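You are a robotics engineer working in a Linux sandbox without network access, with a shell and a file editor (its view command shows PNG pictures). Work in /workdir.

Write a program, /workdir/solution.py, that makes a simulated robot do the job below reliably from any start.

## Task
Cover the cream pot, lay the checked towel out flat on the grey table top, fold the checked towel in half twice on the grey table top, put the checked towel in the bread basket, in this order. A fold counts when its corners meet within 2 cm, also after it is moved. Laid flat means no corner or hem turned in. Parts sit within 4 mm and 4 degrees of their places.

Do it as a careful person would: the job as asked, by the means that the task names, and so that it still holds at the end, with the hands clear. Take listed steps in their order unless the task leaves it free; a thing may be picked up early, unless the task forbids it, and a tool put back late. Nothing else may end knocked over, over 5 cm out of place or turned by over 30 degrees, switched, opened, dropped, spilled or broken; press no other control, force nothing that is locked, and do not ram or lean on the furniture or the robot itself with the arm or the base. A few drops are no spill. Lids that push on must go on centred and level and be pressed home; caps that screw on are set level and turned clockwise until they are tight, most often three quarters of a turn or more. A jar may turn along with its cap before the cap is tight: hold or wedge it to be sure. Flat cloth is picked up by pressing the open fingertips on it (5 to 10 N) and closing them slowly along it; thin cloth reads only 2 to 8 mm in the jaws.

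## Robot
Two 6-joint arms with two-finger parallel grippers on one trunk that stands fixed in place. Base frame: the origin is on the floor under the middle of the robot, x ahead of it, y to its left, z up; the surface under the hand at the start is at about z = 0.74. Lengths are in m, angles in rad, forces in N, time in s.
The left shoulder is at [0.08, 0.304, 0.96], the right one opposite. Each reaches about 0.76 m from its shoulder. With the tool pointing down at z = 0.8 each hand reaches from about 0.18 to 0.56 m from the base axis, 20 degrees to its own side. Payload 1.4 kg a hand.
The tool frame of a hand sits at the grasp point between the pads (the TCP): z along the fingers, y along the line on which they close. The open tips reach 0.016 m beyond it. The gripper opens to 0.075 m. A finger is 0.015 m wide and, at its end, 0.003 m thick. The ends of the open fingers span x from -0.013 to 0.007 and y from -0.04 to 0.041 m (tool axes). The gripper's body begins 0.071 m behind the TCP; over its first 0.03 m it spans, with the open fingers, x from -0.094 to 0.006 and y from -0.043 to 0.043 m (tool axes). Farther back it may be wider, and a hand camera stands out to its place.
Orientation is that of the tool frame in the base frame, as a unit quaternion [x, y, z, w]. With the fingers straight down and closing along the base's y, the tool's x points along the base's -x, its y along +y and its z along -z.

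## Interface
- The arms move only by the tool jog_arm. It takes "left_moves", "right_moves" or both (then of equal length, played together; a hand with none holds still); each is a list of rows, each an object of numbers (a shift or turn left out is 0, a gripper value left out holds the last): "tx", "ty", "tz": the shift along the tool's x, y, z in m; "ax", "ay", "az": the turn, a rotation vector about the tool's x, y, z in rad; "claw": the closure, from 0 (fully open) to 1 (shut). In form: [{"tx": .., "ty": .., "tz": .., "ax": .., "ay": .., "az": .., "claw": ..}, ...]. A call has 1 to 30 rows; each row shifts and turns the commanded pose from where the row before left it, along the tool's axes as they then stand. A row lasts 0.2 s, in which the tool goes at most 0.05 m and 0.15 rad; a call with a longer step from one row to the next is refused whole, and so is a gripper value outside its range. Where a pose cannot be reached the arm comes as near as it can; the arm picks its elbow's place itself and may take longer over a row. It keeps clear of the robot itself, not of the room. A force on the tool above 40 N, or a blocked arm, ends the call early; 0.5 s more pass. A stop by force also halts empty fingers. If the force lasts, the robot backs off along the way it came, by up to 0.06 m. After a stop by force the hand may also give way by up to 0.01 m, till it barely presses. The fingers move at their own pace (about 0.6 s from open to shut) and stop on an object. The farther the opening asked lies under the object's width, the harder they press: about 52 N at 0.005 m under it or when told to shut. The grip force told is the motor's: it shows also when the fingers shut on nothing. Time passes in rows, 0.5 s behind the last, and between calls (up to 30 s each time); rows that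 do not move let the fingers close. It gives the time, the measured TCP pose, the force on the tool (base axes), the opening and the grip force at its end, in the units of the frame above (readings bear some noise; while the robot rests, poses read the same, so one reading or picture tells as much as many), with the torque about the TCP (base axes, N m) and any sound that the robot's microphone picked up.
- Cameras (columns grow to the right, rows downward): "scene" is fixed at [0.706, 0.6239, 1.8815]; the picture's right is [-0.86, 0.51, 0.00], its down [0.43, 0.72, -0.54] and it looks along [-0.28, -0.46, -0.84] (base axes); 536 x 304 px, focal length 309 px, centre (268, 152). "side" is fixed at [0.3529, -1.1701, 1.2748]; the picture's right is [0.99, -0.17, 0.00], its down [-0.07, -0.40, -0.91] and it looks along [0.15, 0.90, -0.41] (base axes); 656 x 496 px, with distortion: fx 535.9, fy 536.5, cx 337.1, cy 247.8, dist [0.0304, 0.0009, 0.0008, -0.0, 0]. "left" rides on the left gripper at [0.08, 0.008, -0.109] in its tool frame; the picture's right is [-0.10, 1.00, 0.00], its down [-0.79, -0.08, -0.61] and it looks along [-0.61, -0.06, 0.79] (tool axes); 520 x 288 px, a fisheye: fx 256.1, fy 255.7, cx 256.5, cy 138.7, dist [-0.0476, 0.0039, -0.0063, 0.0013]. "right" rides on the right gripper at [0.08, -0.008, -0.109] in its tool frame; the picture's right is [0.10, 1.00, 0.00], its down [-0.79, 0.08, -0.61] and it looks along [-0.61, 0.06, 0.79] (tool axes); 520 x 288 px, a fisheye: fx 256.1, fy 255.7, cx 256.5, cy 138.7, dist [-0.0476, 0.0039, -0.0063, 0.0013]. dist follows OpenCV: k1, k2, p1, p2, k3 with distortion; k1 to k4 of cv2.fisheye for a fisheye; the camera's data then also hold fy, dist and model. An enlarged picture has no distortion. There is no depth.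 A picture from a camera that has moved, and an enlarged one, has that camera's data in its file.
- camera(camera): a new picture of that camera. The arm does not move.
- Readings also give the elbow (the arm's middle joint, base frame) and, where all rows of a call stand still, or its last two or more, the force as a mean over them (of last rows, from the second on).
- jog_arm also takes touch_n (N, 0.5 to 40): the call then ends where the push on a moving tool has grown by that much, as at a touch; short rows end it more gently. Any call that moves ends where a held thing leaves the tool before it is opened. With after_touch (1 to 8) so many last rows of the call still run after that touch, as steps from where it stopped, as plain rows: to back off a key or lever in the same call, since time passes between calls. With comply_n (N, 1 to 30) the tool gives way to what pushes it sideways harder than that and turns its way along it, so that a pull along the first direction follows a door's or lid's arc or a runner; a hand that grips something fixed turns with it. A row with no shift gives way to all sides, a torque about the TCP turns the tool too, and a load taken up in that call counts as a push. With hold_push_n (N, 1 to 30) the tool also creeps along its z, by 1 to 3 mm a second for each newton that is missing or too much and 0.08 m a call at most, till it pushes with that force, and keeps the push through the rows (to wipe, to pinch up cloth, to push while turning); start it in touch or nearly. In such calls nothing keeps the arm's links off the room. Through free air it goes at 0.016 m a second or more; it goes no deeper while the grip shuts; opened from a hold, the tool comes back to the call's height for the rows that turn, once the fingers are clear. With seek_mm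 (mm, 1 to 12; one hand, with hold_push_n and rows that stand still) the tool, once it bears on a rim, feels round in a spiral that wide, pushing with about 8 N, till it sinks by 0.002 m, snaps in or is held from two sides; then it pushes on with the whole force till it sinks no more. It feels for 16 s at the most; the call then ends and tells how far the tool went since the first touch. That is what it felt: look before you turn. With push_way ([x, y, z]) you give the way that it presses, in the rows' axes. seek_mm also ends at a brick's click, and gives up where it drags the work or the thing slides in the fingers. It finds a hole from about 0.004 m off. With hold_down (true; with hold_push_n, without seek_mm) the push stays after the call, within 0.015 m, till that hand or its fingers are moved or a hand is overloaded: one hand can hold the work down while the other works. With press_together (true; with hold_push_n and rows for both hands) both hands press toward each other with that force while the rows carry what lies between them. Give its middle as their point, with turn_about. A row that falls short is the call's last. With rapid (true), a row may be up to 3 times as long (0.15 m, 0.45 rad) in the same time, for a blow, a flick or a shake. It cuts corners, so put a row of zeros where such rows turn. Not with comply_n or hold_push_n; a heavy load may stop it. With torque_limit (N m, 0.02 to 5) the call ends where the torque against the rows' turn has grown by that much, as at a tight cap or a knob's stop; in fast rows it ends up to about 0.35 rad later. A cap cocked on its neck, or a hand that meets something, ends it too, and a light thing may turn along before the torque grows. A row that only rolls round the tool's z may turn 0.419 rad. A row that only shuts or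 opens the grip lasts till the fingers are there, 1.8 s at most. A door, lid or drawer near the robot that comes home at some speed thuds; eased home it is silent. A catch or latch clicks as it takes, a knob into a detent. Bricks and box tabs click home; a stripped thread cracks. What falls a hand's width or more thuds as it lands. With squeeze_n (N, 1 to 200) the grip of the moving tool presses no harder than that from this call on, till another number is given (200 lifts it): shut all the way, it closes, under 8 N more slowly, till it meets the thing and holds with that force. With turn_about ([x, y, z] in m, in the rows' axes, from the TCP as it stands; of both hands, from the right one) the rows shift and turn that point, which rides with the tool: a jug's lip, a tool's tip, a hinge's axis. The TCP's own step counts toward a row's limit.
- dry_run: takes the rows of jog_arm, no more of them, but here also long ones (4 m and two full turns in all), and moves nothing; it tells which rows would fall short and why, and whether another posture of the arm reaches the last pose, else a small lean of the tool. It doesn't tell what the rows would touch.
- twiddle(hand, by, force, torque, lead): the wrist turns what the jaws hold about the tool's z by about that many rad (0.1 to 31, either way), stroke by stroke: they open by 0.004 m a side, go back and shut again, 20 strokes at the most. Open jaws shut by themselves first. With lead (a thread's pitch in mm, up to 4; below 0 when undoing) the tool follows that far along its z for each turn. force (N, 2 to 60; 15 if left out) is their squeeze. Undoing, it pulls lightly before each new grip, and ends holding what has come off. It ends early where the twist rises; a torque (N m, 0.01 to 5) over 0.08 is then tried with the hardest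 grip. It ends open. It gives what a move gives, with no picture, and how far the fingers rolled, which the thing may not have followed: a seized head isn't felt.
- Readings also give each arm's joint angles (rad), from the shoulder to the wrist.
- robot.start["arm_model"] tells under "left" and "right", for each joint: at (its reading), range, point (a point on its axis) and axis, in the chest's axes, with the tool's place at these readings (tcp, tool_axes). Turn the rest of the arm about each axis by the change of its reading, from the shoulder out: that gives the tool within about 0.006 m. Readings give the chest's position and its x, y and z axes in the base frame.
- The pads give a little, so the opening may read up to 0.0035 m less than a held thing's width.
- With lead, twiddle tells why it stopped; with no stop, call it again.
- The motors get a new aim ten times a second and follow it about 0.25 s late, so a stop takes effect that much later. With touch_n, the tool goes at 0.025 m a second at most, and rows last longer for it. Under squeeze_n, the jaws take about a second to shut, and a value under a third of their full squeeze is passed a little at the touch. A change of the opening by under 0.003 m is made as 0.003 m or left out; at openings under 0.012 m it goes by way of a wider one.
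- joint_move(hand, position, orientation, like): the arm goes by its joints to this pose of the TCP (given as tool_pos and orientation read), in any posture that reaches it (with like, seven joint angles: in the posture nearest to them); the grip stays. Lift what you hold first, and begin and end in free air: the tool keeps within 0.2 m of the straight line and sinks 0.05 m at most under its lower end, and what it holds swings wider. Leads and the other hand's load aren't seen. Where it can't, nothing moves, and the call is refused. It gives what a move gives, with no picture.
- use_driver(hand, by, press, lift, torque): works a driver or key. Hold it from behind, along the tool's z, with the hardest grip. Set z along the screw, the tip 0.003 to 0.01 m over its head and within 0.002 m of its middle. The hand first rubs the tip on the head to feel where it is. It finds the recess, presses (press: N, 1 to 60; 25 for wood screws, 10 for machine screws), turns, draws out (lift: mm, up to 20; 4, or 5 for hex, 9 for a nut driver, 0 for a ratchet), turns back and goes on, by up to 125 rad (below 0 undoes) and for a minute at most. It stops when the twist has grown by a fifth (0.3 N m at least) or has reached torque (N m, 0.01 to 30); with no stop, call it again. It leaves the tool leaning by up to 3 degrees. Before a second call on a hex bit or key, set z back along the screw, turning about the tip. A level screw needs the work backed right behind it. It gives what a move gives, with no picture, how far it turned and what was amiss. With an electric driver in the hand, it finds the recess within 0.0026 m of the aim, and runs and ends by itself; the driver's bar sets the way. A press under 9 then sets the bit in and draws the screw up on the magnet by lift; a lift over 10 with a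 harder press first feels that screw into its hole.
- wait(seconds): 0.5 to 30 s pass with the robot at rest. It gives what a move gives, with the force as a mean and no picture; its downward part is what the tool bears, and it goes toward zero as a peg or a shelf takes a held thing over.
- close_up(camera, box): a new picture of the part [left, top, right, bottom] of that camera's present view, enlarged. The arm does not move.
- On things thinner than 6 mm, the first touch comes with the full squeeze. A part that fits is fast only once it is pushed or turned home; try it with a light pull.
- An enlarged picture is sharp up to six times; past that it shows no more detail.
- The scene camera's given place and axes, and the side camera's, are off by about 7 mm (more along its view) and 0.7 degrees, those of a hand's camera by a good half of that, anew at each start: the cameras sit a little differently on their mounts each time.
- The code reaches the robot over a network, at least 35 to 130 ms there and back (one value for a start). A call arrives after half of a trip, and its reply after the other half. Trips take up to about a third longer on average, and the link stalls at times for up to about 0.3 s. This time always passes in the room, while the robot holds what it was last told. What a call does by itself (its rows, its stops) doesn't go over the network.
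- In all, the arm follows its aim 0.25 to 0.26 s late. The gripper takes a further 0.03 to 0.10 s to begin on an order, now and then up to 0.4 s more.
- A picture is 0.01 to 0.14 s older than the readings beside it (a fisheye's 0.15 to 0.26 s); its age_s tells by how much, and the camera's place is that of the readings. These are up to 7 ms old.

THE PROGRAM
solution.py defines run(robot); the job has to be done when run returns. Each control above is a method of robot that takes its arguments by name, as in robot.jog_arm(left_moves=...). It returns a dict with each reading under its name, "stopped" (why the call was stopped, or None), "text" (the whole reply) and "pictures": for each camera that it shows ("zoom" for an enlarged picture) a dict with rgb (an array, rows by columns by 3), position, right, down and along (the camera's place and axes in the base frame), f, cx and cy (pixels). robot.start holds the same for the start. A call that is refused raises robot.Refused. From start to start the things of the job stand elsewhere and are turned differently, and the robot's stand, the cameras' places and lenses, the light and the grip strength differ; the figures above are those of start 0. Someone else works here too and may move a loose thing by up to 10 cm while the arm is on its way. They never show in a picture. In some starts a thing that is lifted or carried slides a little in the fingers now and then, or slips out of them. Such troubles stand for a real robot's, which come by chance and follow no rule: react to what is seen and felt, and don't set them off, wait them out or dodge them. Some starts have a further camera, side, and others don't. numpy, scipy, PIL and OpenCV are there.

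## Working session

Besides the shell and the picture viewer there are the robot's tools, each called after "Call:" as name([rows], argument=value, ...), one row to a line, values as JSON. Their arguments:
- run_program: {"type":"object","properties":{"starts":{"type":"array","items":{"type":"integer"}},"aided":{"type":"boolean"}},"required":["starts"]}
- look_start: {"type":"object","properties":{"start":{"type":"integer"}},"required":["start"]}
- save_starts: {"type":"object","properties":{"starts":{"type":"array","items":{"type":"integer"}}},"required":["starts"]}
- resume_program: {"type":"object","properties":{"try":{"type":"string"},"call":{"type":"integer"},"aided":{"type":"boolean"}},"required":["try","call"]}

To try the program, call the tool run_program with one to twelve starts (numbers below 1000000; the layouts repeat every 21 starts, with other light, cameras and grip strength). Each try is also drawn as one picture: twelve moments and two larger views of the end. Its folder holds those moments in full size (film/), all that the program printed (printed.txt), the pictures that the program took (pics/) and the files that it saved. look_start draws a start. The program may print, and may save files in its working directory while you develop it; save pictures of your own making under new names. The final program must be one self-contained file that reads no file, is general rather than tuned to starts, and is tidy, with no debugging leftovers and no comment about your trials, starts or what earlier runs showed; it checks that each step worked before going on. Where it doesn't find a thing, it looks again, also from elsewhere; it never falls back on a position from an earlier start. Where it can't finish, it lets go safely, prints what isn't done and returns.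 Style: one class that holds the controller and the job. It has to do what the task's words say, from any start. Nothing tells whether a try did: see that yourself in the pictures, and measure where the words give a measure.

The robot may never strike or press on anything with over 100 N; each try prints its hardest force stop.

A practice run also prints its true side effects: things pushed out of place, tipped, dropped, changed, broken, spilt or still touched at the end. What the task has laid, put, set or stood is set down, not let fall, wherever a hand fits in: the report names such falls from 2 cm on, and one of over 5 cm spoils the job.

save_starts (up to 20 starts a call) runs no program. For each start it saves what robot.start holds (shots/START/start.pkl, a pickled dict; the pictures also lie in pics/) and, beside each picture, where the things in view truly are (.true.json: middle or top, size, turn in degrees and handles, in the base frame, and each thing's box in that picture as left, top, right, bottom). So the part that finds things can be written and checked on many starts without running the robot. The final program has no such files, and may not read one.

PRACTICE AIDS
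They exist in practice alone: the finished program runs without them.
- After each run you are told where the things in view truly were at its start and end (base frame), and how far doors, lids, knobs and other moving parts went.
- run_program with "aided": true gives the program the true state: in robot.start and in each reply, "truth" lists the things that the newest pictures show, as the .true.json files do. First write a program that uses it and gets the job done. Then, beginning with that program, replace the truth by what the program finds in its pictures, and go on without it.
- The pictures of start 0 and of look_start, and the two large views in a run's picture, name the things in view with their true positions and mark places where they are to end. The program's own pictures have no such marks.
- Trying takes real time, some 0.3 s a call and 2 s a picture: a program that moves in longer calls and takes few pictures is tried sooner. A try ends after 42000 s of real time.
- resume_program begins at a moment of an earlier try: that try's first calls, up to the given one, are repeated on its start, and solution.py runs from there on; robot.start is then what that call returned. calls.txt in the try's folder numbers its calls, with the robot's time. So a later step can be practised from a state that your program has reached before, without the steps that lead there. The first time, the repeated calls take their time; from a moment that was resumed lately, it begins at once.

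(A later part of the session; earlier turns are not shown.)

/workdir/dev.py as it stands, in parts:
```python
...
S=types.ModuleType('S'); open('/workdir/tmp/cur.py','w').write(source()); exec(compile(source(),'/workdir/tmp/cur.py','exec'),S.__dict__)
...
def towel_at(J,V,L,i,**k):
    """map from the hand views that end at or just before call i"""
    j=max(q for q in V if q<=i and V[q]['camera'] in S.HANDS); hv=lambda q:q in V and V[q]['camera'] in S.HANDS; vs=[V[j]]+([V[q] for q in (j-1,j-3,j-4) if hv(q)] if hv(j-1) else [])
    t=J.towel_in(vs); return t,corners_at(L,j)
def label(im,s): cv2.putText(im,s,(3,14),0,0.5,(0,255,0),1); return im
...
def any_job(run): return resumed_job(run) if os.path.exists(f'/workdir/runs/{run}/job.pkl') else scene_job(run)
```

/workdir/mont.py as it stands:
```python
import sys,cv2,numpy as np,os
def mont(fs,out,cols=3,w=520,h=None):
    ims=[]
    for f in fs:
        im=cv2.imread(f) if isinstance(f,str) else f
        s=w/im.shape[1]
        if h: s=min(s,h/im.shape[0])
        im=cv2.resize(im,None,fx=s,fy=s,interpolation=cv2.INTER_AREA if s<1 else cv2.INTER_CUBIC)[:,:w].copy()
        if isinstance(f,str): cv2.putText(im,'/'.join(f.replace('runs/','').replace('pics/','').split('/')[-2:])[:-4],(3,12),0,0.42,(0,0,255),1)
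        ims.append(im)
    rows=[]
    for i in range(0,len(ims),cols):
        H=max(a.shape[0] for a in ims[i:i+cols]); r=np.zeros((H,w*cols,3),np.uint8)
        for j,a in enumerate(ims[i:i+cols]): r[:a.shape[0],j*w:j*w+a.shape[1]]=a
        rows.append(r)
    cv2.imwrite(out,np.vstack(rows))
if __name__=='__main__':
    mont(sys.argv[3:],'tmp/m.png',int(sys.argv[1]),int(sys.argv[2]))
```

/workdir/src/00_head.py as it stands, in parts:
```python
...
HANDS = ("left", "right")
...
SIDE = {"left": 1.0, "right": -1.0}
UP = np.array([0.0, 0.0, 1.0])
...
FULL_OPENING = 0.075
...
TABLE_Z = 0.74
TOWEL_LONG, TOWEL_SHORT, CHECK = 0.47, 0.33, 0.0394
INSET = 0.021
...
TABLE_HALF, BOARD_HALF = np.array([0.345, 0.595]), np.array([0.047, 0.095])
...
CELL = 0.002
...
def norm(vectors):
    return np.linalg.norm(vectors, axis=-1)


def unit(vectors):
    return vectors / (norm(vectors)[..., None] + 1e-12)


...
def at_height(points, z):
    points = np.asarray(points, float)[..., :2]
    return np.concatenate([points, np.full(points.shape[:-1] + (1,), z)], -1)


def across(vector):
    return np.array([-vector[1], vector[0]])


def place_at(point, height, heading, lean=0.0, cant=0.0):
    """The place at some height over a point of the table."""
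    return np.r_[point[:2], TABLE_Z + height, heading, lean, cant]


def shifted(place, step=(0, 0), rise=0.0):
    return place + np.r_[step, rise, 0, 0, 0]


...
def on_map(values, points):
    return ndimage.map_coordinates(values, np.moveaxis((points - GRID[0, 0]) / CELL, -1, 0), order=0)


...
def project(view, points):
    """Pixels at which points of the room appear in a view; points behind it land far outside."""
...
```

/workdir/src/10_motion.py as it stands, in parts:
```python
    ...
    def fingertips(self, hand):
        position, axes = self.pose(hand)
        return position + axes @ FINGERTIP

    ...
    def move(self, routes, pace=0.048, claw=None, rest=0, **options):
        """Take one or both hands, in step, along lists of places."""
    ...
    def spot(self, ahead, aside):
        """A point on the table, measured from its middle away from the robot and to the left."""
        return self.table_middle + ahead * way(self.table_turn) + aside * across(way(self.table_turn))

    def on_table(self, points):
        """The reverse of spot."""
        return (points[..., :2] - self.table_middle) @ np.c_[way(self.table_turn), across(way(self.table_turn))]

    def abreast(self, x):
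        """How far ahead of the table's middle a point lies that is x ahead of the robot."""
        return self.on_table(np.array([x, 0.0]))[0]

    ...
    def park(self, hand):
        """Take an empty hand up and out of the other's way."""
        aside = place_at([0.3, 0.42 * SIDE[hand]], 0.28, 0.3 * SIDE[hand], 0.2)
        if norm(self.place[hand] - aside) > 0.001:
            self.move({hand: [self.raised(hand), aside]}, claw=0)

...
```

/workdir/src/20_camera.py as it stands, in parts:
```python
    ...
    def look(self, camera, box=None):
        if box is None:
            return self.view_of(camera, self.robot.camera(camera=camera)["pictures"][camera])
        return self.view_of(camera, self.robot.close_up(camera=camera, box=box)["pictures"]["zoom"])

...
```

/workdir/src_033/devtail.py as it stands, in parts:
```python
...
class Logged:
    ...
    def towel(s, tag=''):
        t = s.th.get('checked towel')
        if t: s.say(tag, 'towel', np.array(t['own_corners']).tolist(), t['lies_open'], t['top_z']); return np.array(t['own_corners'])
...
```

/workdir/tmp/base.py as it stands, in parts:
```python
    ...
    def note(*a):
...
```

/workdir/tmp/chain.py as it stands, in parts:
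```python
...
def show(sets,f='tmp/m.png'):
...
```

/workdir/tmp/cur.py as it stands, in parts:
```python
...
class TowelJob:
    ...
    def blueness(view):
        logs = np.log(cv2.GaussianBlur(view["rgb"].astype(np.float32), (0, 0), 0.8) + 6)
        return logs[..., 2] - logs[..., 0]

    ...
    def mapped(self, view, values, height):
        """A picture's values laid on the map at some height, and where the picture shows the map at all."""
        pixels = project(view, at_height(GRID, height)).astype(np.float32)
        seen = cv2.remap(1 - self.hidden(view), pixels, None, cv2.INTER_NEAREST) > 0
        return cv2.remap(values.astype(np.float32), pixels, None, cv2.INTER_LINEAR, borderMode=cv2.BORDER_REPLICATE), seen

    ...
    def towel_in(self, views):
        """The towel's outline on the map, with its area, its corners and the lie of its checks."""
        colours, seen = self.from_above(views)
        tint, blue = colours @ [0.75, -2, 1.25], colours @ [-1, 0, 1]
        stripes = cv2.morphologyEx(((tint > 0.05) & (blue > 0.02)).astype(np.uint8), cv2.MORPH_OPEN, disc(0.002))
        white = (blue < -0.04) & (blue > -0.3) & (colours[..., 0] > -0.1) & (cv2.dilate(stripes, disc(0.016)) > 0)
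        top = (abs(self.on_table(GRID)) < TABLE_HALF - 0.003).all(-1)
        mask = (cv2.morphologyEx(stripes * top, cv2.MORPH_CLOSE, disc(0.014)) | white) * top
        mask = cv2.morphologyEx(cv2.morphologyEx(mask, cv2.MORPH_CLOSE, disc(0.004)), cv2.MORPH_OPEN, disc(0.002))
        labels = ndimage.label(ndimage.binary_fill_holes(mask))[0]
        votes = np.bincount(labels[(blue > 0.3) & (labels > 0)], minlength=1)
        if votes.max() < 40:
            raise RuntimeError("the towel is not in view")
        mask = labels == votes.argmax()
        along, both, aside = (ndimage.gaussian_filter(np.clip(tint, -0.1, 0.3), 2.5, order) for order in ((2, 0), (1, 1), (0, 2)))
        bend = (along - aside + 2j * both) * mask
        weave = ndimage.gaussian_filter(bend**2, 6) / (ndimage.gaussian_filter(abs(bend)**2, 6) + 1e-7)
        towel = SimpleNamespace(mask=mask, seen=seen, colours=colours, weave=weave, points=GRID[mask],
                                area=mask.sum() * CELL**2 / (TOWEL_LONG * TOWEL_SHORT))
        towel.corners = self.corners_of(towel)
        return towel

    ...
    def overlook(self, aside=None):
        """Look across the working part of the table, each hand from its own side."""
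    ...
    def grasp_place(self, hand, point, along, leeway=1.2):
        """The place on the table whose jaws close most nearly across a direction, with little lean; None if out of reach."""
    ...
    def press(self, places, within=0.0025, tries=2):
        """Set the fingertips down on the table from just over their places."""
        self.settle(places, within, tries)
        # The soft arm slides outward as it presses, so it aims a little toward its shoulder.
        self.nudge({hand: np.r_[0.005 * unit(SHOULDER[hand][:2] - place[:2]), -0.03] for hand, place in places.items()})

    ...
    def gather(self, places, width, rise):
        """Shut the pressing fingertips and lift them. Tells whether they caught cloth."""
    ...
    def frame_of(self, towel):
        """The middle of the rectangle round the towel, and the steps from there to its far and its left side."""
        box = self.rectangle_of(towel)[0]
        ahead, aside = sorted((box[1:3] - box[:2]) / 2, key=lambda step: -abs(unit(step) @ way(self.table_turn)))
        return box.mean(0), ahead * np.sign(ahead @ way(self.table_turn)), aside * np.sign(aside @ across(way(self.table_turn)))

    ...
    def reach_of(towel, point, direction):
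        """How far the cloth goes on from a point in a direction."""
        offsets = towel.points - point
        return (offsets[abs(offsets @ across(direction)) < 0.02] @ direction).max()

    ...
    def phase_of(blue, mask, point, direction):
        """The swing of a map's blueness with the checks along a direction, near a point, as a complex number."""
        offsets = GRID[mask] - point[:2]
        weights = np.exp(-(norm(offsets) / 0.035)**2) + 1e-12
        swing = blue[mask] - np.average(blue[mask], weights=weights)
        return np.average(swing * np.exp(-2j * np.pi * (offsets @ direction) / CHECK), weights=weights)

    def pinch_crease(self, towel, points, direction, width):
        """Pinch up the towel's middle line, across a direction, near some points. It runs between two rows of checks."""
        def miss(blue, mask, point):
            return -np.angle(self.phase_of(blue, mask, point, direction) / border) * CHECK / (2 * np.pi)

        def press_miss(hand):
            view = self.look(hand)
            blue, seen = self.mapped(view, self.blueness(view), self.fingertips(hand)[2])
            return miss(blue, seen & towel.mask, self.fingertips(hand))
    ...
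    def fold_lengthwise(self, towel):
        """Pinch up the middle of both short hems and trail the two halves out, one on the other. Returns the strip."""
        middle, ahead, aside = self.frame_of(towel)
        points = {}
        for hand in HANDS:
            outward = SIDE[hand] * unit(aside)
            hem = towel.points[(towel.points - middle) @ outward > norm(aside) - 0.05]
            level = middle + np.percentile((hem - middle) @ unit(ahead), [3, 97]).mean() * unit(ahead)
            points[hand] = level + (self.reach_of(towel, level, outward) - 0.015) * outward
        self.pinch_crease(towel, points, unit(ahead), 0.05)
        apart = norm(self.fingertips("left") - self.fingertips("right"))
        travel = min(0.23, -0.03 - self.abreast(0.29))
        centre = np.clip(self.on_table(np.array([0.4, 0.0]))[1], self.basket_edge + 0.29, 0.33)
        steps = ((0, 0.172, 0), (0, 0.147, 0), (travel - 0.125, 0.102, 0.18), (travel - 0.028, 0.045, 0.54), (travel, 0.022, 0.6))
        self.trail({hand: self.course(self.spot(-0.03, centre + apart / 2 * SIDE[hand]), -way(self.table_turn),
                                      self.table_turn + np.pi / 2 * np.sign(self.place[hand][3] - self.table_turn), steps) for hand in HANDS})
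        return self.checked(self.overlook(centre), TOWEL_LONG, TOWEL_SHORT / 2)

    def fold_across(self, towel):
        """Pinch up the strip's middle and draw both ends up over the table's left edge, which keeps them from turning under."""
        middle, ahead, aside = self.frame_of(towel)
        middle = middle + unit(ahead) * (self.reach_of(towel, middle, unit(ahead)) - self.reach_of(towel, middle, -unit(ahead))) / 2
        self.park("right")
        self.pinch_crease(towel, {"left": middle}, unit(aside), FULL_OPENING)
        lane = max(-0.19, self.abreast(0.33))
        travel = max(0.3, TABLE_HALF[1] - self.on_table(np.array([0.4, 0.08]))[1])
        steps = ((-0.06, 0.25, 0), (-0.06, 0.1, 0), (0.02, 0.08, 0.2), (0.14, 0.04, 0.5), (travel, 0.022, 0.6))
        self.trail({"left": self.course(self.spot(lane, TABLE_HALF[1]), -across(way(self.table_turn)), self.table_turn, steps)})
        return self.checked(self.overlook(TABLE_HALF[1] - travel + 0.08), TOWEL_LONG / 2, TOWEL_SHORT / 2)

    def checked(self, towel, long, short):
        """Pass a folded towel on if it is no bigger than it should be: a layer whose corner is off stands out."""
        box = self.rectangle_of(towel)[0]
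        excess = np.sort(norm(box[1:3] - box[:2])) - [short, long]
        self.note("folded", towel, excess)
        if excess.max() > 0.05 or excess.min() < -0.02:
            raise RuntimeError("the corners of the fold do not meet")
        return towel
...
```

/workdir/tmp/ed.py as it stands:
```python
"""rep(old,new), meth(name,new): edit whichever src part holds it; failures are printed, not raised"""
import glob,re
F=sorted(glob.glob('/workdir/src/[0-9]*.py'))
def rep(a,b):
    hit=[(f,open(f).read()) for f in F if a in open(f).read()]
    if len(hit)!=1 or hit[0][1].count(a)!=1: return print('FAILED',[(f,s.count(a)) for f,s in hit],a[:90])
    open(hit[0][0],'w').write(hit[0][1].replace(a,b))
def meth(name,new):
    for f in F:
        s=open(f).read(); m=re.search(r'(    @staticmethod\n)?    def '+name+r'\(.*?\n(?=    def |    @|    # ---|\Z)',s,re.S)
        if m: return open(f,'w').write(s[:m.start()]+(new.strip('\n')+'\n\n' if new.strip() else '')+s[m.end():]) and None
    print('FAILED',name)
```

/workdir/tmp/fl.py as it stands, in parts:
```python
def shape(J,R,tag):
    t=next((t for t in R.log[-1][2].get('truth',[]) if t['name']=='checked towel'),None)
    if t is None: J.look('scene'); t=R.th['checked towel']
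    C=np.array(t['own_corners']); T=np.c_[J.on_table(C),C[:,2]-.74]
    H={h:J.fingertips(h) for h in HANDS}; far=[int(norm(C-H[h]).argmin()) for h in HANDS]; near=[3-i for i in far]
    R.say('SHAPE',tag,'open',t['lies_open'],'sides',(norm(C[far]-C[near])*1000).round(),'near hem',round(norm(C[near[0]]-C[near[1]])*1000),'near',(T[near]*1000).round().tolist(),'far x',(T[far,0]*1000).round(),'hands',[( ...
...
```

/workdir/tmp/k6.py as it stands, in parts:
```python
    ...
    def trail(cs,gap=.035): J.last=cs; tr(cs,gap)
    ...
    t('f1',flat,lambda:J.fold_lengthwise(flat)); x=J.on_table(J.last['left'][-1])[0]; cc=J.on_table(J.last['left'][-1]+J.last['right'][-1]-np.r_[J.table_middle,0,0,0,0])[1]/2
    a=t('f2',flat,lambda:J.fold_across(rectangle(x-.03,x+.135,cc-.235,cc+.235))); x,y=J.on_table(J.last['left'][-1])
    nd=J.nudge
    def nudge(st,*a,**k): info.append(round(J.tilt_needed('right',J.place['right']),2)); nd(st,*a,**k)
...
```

```bash
cd /workdir; export OMP_NUM_THREADS=1; python3 - <<'E'
import sys; sys.path.insert(0,'tmp')
from ed import *
meth('pinch_crease','''
    def midway(self, towel, point, direction, length):
        """The middle of the cloth, so long in a direction, on a line through a point. A hem at the table's edge may hang over."""
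        ends = [(point + self.reach_of(towel, point, step) * step, step) for step in (direction, -direction)]
        return np.mean([end - (length / 2 + 0.003) * step for end, step in ends if (abs(self.on_table(end)) < TABLE_HALF - 0.007).all()] or [point], 0)

    def pinch_crease(self, towel, hands, inset, width):
        """Pinch up the cloth's middle line, which runs between two rows of checks, so far in from its ends.

        Two hands take the line along the towel, one hand takes the far end of the line across it.
        """
        def miss(blue, mask, point):
            return -np.angle(self.phase_of(blue, mask, point, direction) / border) * CHECK / (2 * np.pi)

        def press_miss(hand):
            view = self.look(hand)
            blue, seen = self.mapped(view, self.blueness(view), self.fingertips(hand)[2])
            return miss(blue, seen & towel.mask, self.fingertips(hand))

        middle, ahead, aside = self.frame_of(towel)
        along, direction, length = (aside, unit(ahead), TOWEL_SHORT) if len(hands) == 2 else (ahead, unit(aside), TOWEL_LONG)
        blue = towel.colours @ [-1, 0, 1]
        line = [self.midway(towel, middle + share * along, direction, length) for share in np.linspace(-0.7, 0.7, 7)]
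        border = 1j * np.sign(sum(self.phase_of(blue, towel.mask, point, direction).imag for point in line))
        self.note("aim", [round(1000 * float(miss(blue, towel.mask, point))) for point in line])
        places = {}
        for hand in hands:
            point, outward = np.median(line[4:] if hand == "left" else line[:3], 0), SIDE[hand] * unit(along)
            point = point + miss(blue, towel.mask, point) * direction
            point = point + (self.reach_of(towel, point, outward) - inset) * outward
            places[hand] = self.grasp_place(hand, point + miss(blue, towel.mask, point) * direction, outward, 0.15)
        self.hover(places, width)
        unsure = places
        for tries_left in range(3, -1, -1):
            self.press(unsure, 0.0012, 3)
            misses = {hand: press_miss(hand) for hand in unsure}
            self.note("misses", {hand: round(1000 * off, 1) for hand, off in misses.items()})
            unsure = {hand: shifted(places[hand], 0.6 * off * direction) for hand, off in misses.items() if abs(off) > 0.0035}
            if not unsure or not tries_left:
                break
            places.update(unsure)
            self.nudge({hand: 0.045 * UP for hand in unsure}, 0.025)
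            self.move({hand: [shifted(place, rise=0.02)] for hand, place in unsure.items()})
        self.level(places)
        if not self.gather(places, width, 0.03):
            raise RuntimeError("the jaws do not catch the crease")
        self.note("ridge", *places)
''')
rep('''        middle, ahead, aside = self.frame_of(towel)
        points = {}
        for hand in HANDS:
            outward = SIDE[hand] * unit(aside)
            hem = towel.points[(towel.points - middle) @ outward > norm(aside) - 0.05]
            level = middle + np.percentile((hem - middle) @ unit(ahead), [3, 97]).mean() * unit(ahead)
            points[hand] = level + (self.reach_of(towel, level, outward) - 0.015) * outward
        self.pinch_crease(towel, points, unit(ahead), 0.05)
''','''        self.pinch_crease(towel, HANDS, 0.015, 0.05)
''')
meth('fold_across','''
    def fold_across(self, towel):
        """Pinch up the strip's middle and draw both ends up over the table's left edge, which keeps them from turning under.

        The pinch is near the open hems, which would droop apart without it, so the cloth hangs and trails askew.
        """
        self.park("right")
        self.pinch_crease(towel, ["left"], self.inset2, FULL_OPENING)
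        skew, lean = np.arctan2(TOWEL_SHORT / 4 - self.inset2, TOWEL_LONG / 4), self.place["left"][4]
        travel = max(0.3, TABLE_HALF[1] - self.on_table(np.array([0.4, 0.08]))[1])
        edge = max(-0.19 - 0.06 * skew, self.abreast(0.3))
        slope = min(np.tan(skew), (-0.065 - edge) / travel)
        steps = ((-0.06, 0.25 + 0.05 * skew, 0), (-0.06, 0.1, 0), (0.02, 0.08, 0.3), (0.14, 0.04, 0.85), (travel, 0.022, 1))
        course = [place_at(self.spot(edge + slope * max(inward, 0), TABLE_HALF[1] - inward), height,
                           self.table_turn + share * (np.arctan(slope) - skew), lean + (1 - share) * skew, 0.6 * share) for inward, height, share in steps]
        self.move({"left": [np.r_[self.place["left"][:2], course[0][2:]]]}, pace=0.03)
        self.trail({"left": course})
        return self.checked(self.overlook(TABLE_HALF[1] - travel + 0.08), TOWEL_LONG / 2, TOWEL_SHORT / 2)
''')
rep("TOWEL_LONG, TOWEL_SHORT, CHECK = 0.47, 0.33, 0.0394","TOWEL_LONG, TOWEL_SHORT, CHECK = 0.47, 0.33, 0.0394")
E
cat > tmp/a11.py <<'E'
"""crease aim vs truth on flat overviews and strips"""
import sys,re; sys.path.insert(0,'.')
from dev import *
np.set_printoptions(precision=0,suppress=True,linewidth=200)
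class Stop(Exception): pass
for a in sys.argv[2:]:
    s,ii=a.split(':'); J,V,L=any_job(f'{sys.argv[1]}_start{s}')
    for i in ii.split(','):
        t,C=towel_at(J,V,L,int(i)); out=[]; J.note=lambda *a:out.append(a[1])
        def hover(p,w): out.append(p); raise Stop()
        J.hover=hover
        try: J.pinch_crease(t,S.HANDS if t.area>.7 else ['left'],.015,.05)
        except Stop: pass
        mids=[(C[0]+C[3])/2,(C[1]+C[2])/2] if t.area>.7 else [C.mean(0)]
        print(s,i,out[0],{h[0]:None if p is None else (1000*min((p[:2]-m[:2] for m in mids),key=S.norm)).round().tolist() for h,p in out[1].items()})
E
python3 tmp/a11.py 028 85:180,211,240,361 86:241,307,336 89:247,276 90:304,333,370 96:170,229,258,288,355,423; cat tmp/k6.py
```

```text
85 180 [-3, -6, -9, -9, -5, -2, 1] {'l': [4.0, -20.0], 'r': [-3.0, 7.0]}
85 211 [-2, -7, -7, -4, -4, -1, 3] {'l': [6.0, -24.0], 'r': [-2.0, 7.0]}
85 240 [-5, -5, -5, -5, -3, 0, 3] {'l': [5.0, -19.0], 'r': [-1.0, 8.0]}
85 361 [8, 7, 3, 0, 3, 2, 4] {'l': [5.0, -11.0], 'r': [8.0, 15.0]}
86 241 [17, 13, 5, 4, 4, 5, 3] {'l': [-1.0, -11.0], 'r': [-0.0, 13.0]}
86 307 [14, 8, 4, 3, 4, 6, 3] {'l': [-1.0, -14.0], 'r': [1.0, 9.0]}
86 336 [-2, -4, -4, -4, -4, -6, -7] {'l': [6.0, -14.0]}
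89 247 [3, -1, -7, -7, -4, -2, -1] {'l': [-5.0, -7.0], 'r': [0.0, 13.0]}
89 276 [-3, -3, -2, -1, -2, -2, -1] {'l': [19.0, -4.0]}
90 304 [-1, -5, -7, -9, -5, -6, -12] {'l': [-13.0, 12.0], 'r': [-0.0, 20.0]}
90 333 [11, 6, -1, -8, -5, -5, -4] {'l': [-7.0, -2.0], 'r': [4.0, 26.0]}
90 370 [-16, -9, -4, 0, 1, 1, 2] {'l': [16.0, -0.0]}
96 170 [-1, -5, -7, -17, -6, -6, -1] {'l': [-8.0, -13.0], 'r': [-4.0, 12.0]}
96 229 [-2, -5, -6, -11, -4, 4, 8] {'l': [-6.0, -12.0], 'r': [-4.0, 16.0]}
96 258 [-4, -6, -7, -12, -6, -4, 1] {'l': [-5.0, -14.0], 'r': [-5.0, 15.0]}
96 288 [-3, -4, -7, -19, -7, -3, 0] {'l': [-8.0, -13.0], 'r': [-2.0, 15.0]}
96 355 [14, 8, 2, -1, -1, 2, 3] {'l': [-5.0, -11.0], 'r': [5.0, 21.0]}
96 423 [16, 9, 2, 1, 3, 5, 2] {'l': [-2.0, -12.0], 'r': [3.0, 19.0]}
import sys,traceback; sys.path.insert(0,'.'); sys.path.insert(0,'tmp')
from k4 import *
for s in map(int,sys.argv[1:]) if sys.argv[1:] else (0,1,2,4,6,12,13,14,15):
    J=fake(s); J.yaw=.6; C=lambda x,y,a:N(tip=J.spot(x,y),inward=S.way(a),likeness=1)
    def rectangle(x0,x1,y0,y1):
        T_=J.on_table(S.GRID); m=(T_[...,0]>x0)&(T_[...,0]<x1)&(T_[...,1]>y0)&(T_[...,1]<y1)
        return N(colours=np.zeros(3),mask=m,points=S.GRID[m],weave=m*1j,corners=[C(x1,y1,-2.36),C(x1,y0,2.36),C(x0,y1,-.78),C(x0,y0,.78)])
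    c=J.centre; flat=rectangle(-.338,-.008,c-.235,c+.235); bad=[]
    def t(name,seen,f):
        J.towel_in=lambda v:seen() if callable(seen) else seen; J.place={h:S.place_at([0.3,.3*S.SIDE[h]],.28,0) for h in S.HANDS}; J.aimed={h:J.command(h,J.place[h]) for h in S.HANDS}
        try: return f()
        except (RuntimeError,ValueError) as e:
            fr=[q.name for q in traceback.extract_tb(e.__traceback__)][2:]; bad.append(f'{name}/{"/".join(q for q in fr if q not in("move","<listcomp>","command"))}: {str(e)[4:].replace(" hand cannot reach","")}')
    heap=rectangle(-.24,-.06,.35,.53); t('look',flat,lambda:J.overlook())
    J.same_corner=lambda t,c:c
    for A in S.HANDS:
        def tail(l):
            y=J.on_table(J.place[A])[1]; return rectangle(-.19,-.15,*sorted((y,y-S.SIDE[A]*l)))
        t('heap'+A,lambda:tail(.3),lambda:(J.take_corner(S.OTHER[A],(J.draw_out(A,S.HEAP_HANG),J.set_down(A))[0])))
        J.backward={h:0 for h in S.HANDS}
        t('rope'+A,lambda:tail(.44),lambda:(J.take_corner(S.OTHER[A],J.draw_out(A,S.CORNER_HANG)),J.stretch()))
    t('heap',heap,lambda:J.take_heap('left',heap))
    info=[[J.can_take(h,k) for h,k in zip(S.HANDS*2,flat.corners)]]
    part=rectangle(-.3,-.11,c-.235,c+.235)
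    t('far',part,lambda:(J.take_hem(N(corners=dict(zip(S.HANDS,part.corners)))),J.stretch(.445),J.lay_away(.445),J.let_go(S.HANDS)))
    for bw in (0,1):
        J.backward={h:bw for h in S.HANDS}
        t(f'spread bw{bw}',part,lambda:(J.stretch(),J.lay_away(.445),J.let_go(S.HANDS)))
        for ap in (.38,.445): t(f'toward bw{bw} {ap}',part,lambda:(J.stretch(),J.lay_toward(ap),J.let_go(S.HANDS)))
        J.outermost=lambda *a:C(-.26,min(c,.28)+.1,0.1)
        t(f'apex bw{bw}',part,lambda:(J.stretch(),J.take_apex(.55),J.stretch())); del J.outermost
    J.phase_of=lambda *a:1j; J.mapped=lambda *a:(0,True); J.blueness=lambda v:0; J.checked=lambda t,*a:t; J.find_basket=lambda v:True; flat.colours=np.zeros(3)
    J.last=None; tr=J.trail
    def trail(cs,gap=.035): J.last=cs; tr(cs,gap)
    J.trail=trail
    t('f1',flat,lambda:J.fold_lengthwise(flat)); x=J.on_table(J.last['left'][-1])[0]; cc=J.on_table(J.last['left'][-1]+J.last['right'][-1]-np.r_[J.table_middle,0,0,0,0])[1]/2
    a=t('f2',flat,lambda:J.fold_across(rectangle(x-.03,x+.135,cc-.235,cc+.235))); x,y=J.on_table(J.last['left'][-1])
    nd=J.nudge
    def nudge(st,*a,**k): info.append(round(J.tilt_needed('right',J.place['right']),2)); nd(st,*a,**k)
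    J.nudge=nudge
    t('b',N(points=J.basket[None,:2]),lambda:J.put_in_basket(rectangle(x-.083,x+.083,y-.03,y+.205)))
    J.overlook=lambda:(_ for _ in ()).throw(RuntimeError()); t('find',flat,lambda:J.find_towel()); t('bheap',rectangle(*(J.on_table(J.basket)[:,None]+[-.08,.08]).ravel()),lambda:(J.take_heap('right',J.towel_in(0)),J.draw_out('right',S.HEAP_HANG),J.set_down('right')))
    print(s,J.table_middle,info,*bad,sep='\n    ',flush=True); print('    jumps',sorted(set(map(str,J.jumps)))[:8])
```

```bash
cd /workdir; export OMP_NUM_THREADS=1; python3 - <<'E'
import sys; sys.path.insert(0,'tmp')
from ed import *
meth('midway','''
    def midway(self, towel, point, direction, length):
        """The middle of the cloth, so long in a direction, on a line through a point, judged by the hems that show."""
        middles = []
        for step in (direction, -direction):
            end = point + self.reach_of(towel, point, step) * step
            beyond = end + np.outer([0.008], step) + np.outer([-0.02, 0, 0.02], across(step))
            if on_map(towel.seen, beyond).all() and (abs(self.on_table(beyond)) < TABLE_HALF).all():
                middles.append(end - (length / 2 + 0.001) * step)
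        return np.mean(middles or [point], 0)
''')
E
python3 tmp/a11.py 028 85:180,211,240,361 86:241,307,336 89:247,276 90:304,333,370 96:170,229,258,288,355,423; cat tmp/k4.py | head -40
```

```text
85 180 [-3, -8, -11, -11, -7, -4, 1] {'l': [4.0, -20.0], 'r': [-3.0, 7.0]}
85 211 [-2, -9, -9, -6, -6, -3, 3] {'l': [6.0, -24.0], 'r': [-2.0, 7.0]}
85 240 [-7, -7, -7, -7, -5, -2, 4] {'l': [5.0, -19.0], 'r': [-1.0, 8.0]}
85 361 [8, 5, 1, -2, 1, 0, 2] {'l': [5.0, -11.0], 'r': [8.0, 15.0]}
86 241 [17, 13, 2, 2, 2, 3, 3] {'l': [-1.0, -11.0], 'r': [-0.0, 13.0]}
86 307 [12, 6, 2, 1, 2, 3, 3] {'l': [-1.0, -14.0], 'r': [1.0, 9.0]}
86 336 [-2, -4, -4, -4, -4, -6, -7] {'l': [6.0, -14.0]}
89 247 [1, -3, -9, -9, -6, -4, -3] {'l': [-5.0, -7.0], 'r': [0.0, 13.0]}
89 276 [-3, -3, -2, -1, -2, -2, -1] {'l': [19.0, -4.0]}
90 304 [-3, -7, -9, -11, -2, -6, -12] {'l': [-13.0, 12.0], 'r': [-0.0, 20.0]}
90 333 [11, 6, -4, -10, -2, -5, -4] {'l': [-7.0, -2.0], 'r': [4.0, 26.0]}
90 370 [-16, -9, -4, 0, 1, 1, 2] {'l': [16.0, -0.0]}
96 170 [-3, -7, -9, -9, -8, -8, -1] {'l': [-8.0, -13.0], 'r': [-4.0, 12.0]}
96 229 [-3, -6, -8, -13, -6, 2, 8] {'l': [-6.0, -12.0], 'r': [-4.0, 16.0]}
96 258 [-6, -8, -9, -14, -8, -6, 1] {'l': [-5.0, -14.0], 'r': [-5.0, 15.0]}
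96 288 [-5, -6, -9, 18, -9, -5, -2] {'l': [-8.0, -13.0], 'r': [-2.0, 15.0]}
96 355 [14, 6, 0, -3, -3, 0, 1] {'l': [-5.0, -11.0], 'r': [5.0, 21.0]}
96 423 [14, 7, 0, -1, 1, 3, 0] {'l': [-2.0, -12.0], 'r': [3.0, 19.0]}
"""kinematic walk-through of the stations with a fake robot"""
import sys,traceback; sys.path.insert(0,'.')
from dev import *
L=log('014_start2'); N=types.SimpleNamespace
def fake(s):
    J=job(L[0][2]); th=truth(s); T=th['grey table top']; B=th['basket']; J.table_middle=np.array(T['top'][:2]); J.table_turn=np.radians(T['yaw']+90)
    J.basket=np.r_[B['top'][:2],np.radians(B['yaw']+90)]; a=J.basket[2]-J.table_turn; J.basket_edge=J.on_table(J.basket)[1]+abs(np.sin(a))*0.15+np.cos(a)*0.1175; J.centre=np.clip(J.on_table(np.array([.4,0]))[1],0.26,0.345); J.board_edge=.003; J.pot=np.r_[J.spot(.05,.305),.803,0,0]; J.lid=J.pot.copy()
    J.jumps=[]
    def follow(paths,claw=None,**k):
        for h,p in paths.items():
            for a,b in zip([J.aimed[h]]+p[:-1],p):
                j=S.norm(S.turn_between(a[1],b[1])); 
                if j>0.45 and len(p)>2: J.jumps.append((traceback.extract_stack()[-3].name,h,round(j,2),b[0].round(2).tolist()))
            J.aimed[h]=p[-1]
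        if k.get('rapid'): J.rap=[(np.diff([q[0] for q in p],axis=0)*1000).round().tolist() for p in paths.values()]
    J.follow=follow; J.settle=lambda *a,**k:None; J.holds=lambda h:True; J.note=lambda *a:None; J.look=lambda *a:None; J.fingertips=lambda h:J.place[h][:3].copy()
    return J
if __name__=='__main__':
  for s in map(int,sys.argv[1:]) if sys.argv[1:] else (0,1,2,4,6,12,13,14,15):
    J=fake(s); C=lambda x,y,a:N(tip=J.spot(x,y),inward=S.way(a),likeness=1)
    def rectangle(x0,x1,y0,y1):
        T_=J.on_table(S.GRID); m=(T_[...,0]>x0)&(T_[...,0]<x1)&(T_[...,1]>y0)&(T_[...,1]<y1)
        return N(mask=m,points=S.GRID[m],weave=m*1j,corners=[C(x1,y1,-2.36),C(x1,y0,2.36),C(x0,y1,-.78),C(x0,y0,.78)])
    c=J.centre; flat=rectangle(-.338,-.008,c-.235,c+.235); bad=[]
    def t(name,seen,f):
        J.towel_in=lambda v:seen() if callable(seen) else seen; J.place={h:S.place_at([0.3,.3*S.SIDE[h]],.28,0) for h in S.HANDS}; J.aimed={h:J.command(h,J.place[h]) for h in S.HANDS}
        try: return f()
        except (RuntimeError,ValueError) as e:
            fr=[q.name for q in traceback.extract_tb(e.__traceback__)][2:]; bad.append(f'{name}/{"/".join(q for q in fr if q not in("move","<listcomp>","command"))}: {str(e)[4:].replace(" hand cannot reach","")}')
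    heap=rectangle(-.24,-.06,.35,.53); t('look',flat,lambda:J.overlook()); t('look2',flat,lambda:J.overlook(c-.35))
    J.same_corner=lambda t,c:c
    for A in S.HANDS:
        def tail(l):
            y=J.on_table(J.place[A])[1]; return rectangle(-.19,-.15,*sorted((y,y-S.SIDE[A]*l)))
        t('heap'+A,lambda:tail(.3),lambda:(J.take_corner(S.OTHER[A],(J.draw_out(A,S.HEAP_HANG),J.set_down(A))[0])))
        J.backward={h:0 for h in S.HANDS}
        t('rope'+A,lambda:tail(.44),lambda:(J.take_corner(S.OTHER[A],J.draw_out(A,S.CORNER_HANG)),J.stretch()))
    t('heap',heap,lambda:J.take_heap('left',heap))
    near=rectangle(max(-.338,.19-J.table_middle[0]),-.008,c-.235,c+.235)
    for far in (0,1): t(f'spread{far}',near,lambda:(J.take_hem(N(corners=dict(zip(S.HANDS,near.corners[2-2*far:])))),J.stretch(),J.spread(.445,far,False)))
```

```bash
cd /workdir; export OMP_NUM_THREADS=1; python3 - <<'E'
import sys; sys.path.insert(0,'tmp')
from ed import *
meth('reach_of','''
    @staticmethod
    def reach_of(towel, point, direction):
        """How far the stripes that run in a direction go on from a point."""
        steps, aside = np.arange(0, 0.3, CELL / 2), np.linspace(-0.5, 0.5, 20, endpoint=False) * CHECK
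        band = point + steps[:, None, None] * direction + aside[:, None] * across(direction)
        swing = abs(on_map(towel.blue, band) @ np.exp(2j * np.pi * aside / CHECK)) * on_map(towel.mask, band).any(1)
        return steps[swing > 0.45 * np.median(swing[swing > 0])].max()
''')
rep("end - (length / 2 + 0.001) * step","end - length / 2 * step")
rep("        blue = towel.colours @ [-1, 0, 1]\n","")
s=open('src/50_fold.py').read().replace('phase_of(blue, towel.mask','phase_of(towel.blue, towel.mask').replace('miss(blue, towel.mask','miss(towel.blue, towel.mask'); open('src/50_fold.py','w').write(s)
rep("colours=colours, weave=weave","colours=colours, blue=blue, weave=weave")
rep("TOWEL_LONG, TOWEL_SHORT, CHECK = 0.47, 0.33, 0.0394","TOWEL_LONG, TOWEL_SHORT, CHECK = 0.47, 0.33, 0.0394")
E
python3 tmp/a11.py 028 85:180,211,240,361 86:241,307,336 89:247,276 90:304,333,370 96:170,229,258,288,355,423
cat > tmp/a12.py <<'E'
"""sizes of folded states by stripe ends vs true gaps"""
import sys,re; sys.path.insert(0,'.')
from dev import *
np.set_printoptions(precision=0,suppress=True,linewidth=200)
for run in sys.argv[1:]:
  for d in sorted(glob.glob(f'runs/{run}*/out.txt')):
    txt=open(d).read()
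    if 'FOLDED' not in txt: continue
    J,V,L=any_job(d[5:-8])
    for m in re.finditer(r'\[(\d+) [^]]*\] FOLDED (\S+) (\[.*?\]) GAP (.*)',txt):
        t,C=towel_at(J,V,L,int(m[1])); mid,ah,as_=J.frame_of(t); out=[]
        for a,b in ((ah,as_),(as_,ah)):
            out.append(1000*np.array([sum(J.reach_of(t,mid+k*(S.norm(b)-.035)*S.unit(b),g*S.unit(a)) for g in (1,-1)) for k in np.linspace(-1,1,5 if S.norm(b)>.1 else 3)]))
        print(d[5:-8],m[1],m[3],*out,m[4].replace(' ',''))
E
python3 tmp/a12.py 028 031 032 033
```

```text
85 180 [-2, -2, -7, -9, -4, -4, 0] {'l': [4.0, -20.0], 'r': [-3.0, 8.0]}
85 211 [-3, -3, -6, -7, -5, -3, 0] {'l': [6.0, -25.0], 'r': [-2.0, 8.0]}
85 240 [-7, -9, -9, -7, -7, -4, 1] {'l': [5.0, -18.0], 'r': [-1.0, 7.0]}
85 361 [10, 5, 0, -3, -1, -1, 1] {'l': [5.0, -10.0], 'r': [8.0, 15.0]}
86 241 [18, 13, 4, 0, 0, 4, 4] {'l': [-2.0, -11.0], 'r': [-0.0, 13.0]}
86 307 [12, 7, 2, 2, 0, 4, 2] {'l': [-1.0, -14.0], 'r': [1.0, 9.0]}
86 336 [-2, -6, -5, -4, -6, -8, -2] {'l': [5.0, -14.0]}
89 247 [0, -2, -8, -9, -6, -6, -4] {'l': [-5.0, -7.0], 'r': [0.0, 14.0]}
89 276 [-2, -3, -2, -1, -3, -2, -1] {'l': [17.0, -4.0]}
90 304 [-2, -5, -7, -11, -2, -9, -19] {'l': [-13.0, 12.0], 'r': [-0.0, 22.0]}
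90 333 [10, 6, -1, -11, -4, -4, -5] {'l': [-7.0, -2.0], 'r': [4.0, 28.0]}
90 370 [-16, -10, -6, -2, 1, 0, -9] {'l': [13.0, 0.0]}
96 170 [-2, -6, -8, -9, -8, -6, -2] {'l': [-8.0, -13.0], 'r': [-4.0, 13.0]}
96 229 [-3, -7, -9, -6, -5, 3, 8] {'l': [-6.0, -13.0], 'r': [-4.0, 15.0]}
96 258 [-5, -7, -9, -12, -7, -5, 1] {'l': [-5.0, -13.0], 'r': [-5.0, 14.0]}
96 288 [-6, -8, -9, 17, -6, -6, -3] {'l': [-8.0, -12.0], 'r': [-2.0, 15.0]}
96 355 [16, 5, -2, 2, 0, 0, 1] {'l': [-5.0, -10.0], 'r': [5.0, 23.0]}
96 423 [18, 6, 0, 2, 1, 1, -2] {'l': [-2.0, -12.0], 'r': [3.0, 19.0]}
028_start86 338 [22.2 15.6] [169. 169. 175. 185. 183.] [479. 479. 473.] [[24,-28,8],[44,-9,-3],[-20,-475,6],[0,456,5]]
028_start86 368 [34.2 21.4] [180. 187. 191. 190. 189.] [247. 252. 219.] [[39,2,-16],[8,-9,4],[43,-43,-6],[-12,54,-14]]
028_start86 395 [32.6 32.7] [266. 264. 247.] [187. 189. 191. 198. 162.] [[7,-52,-3],[-2,3,8],[-56,-46,-12],[65,-9,1]]
028_start89 278 [27.1 17.5] [184. 189. 190. 188. 183.] [481. 483. 483.] [[-42,4,5],[-56,23,-9],[26,453,5],[-12,-472,9]]
028_start89 308 [39.1 24.3] [183. 189. 200. 198. 200.] [241. 246. 253. 245. 232.] [[-10,19,7],[-85,21,11],[6,8,5],[69,-10,-9]]
028_start89 335 [42.7 29. ] [225. 265. 265. 251. 249.] [171. 195. 205. 207. 205.] [[16,-12,1],[19,76,12],[11,4,1],[-14,-92,-12]]
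028_start90 372 [24.7 17.4] [160. 173. 179. 185. 184.] [471. 475. 475.] [[-42,9,0],[-2,12,-5],[1,469,0],[-41,-472,5]]
028_start90 410 [92.4 88.5] [116. 136. 171. 210. 251.] [215. 260. 272. 301. 167.] [[22,98,2],[-171,75,9],[200,27,-7],[-7,-4,0]]
031_start96 44 [15. 12.] [171. 173. 175. 175. 171.] [477. 477. 481.] [[-4,-3,1],[-2,-4,-2],[-3,-475,5],[1,476,-2]]
032_start96 44 [16.1 12.1] [171. 173. 173. 175. 171.] [475. 477. 481.] [[-5,-4,1],[-1,-4,-2],[-8,-475,5],[4,475,-2]]
032_start96 69 [ 20.7 135.2] [ 99. 116. 178. 139.  87.] [349. 331. 119.] [[-159,95,-2],[-171,69,4],[22,27,-10],[-10,-1,4]]
033_start96 53 [13.5  9.3] [171. 173. 165. 171. 173.] [477. 478. 477.] [[-4,-2,1],[-3,-3,-1],[-6,-473,5],[5,474,-3]]
033_start96 78 [21. 21.] [175. 175. 177. 181. 183.] [233. 243. 249.] [[-18,20,0],[1,-3,-3],[-33,26,1],[14,-3,2]]
033_start96 103 [26.5 32.9] [268. 261. 250.] [178. 183. 186. 190. 192.] [[16,22,4],[-6,-7,-2],[24,48,6],[-2,-19,0]]
```

```bash
cd /workdir; export OMP_NUM_THREADS=1; python3 - <<'E'
import sys; sys.path.insert(0,'.')
from dev import *
ims=[]
for s,i in ((96,288),(96,355),(85,361),(85,211)):
    J,V,L=any_job(f'028_start{s}'); t,C=towel_at(J,V,L,i); mid,ah,as_=J.frame_of(t)
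    # rectified strips at 0.5 mm from the nearest raw view
    for k,h in ((.55,'left'),(-.55,'right')):
        vs=[V[q] for q in range(i-6,i+1) if q in V and V[q]['camera']==h]
        p=mid+k*as_; d=np.arange(-.19,.19,.0005); a=np.arange(-.04,.04,.0005)
        P=p+d[None,:,None]*S.unit(ah)+a[:,None,None]*S.unit(as_)
        v=min(vs,key=lambda v:S.norm(S.project(v,np.r_[p,.742])-np.array(v['rgb'].shape[1::-1])/2))
        im=cv2.remap(v['rgb'][...,::-1],S.project(v,S.at_height(P,.742)).astype(np.float32),None,cv2.INTER_CUBIC)
        for x in range(0,760,20): cv2.line(im,(x,0),(x,12 if x%100==80 else 5),(0,0,255),1)
        ims.append(label(im.copy(),f'{s}:{i}{h[0]}'))
mont(ims,'tmp/m.png',2,760)
E
```

```text
(no output)
```

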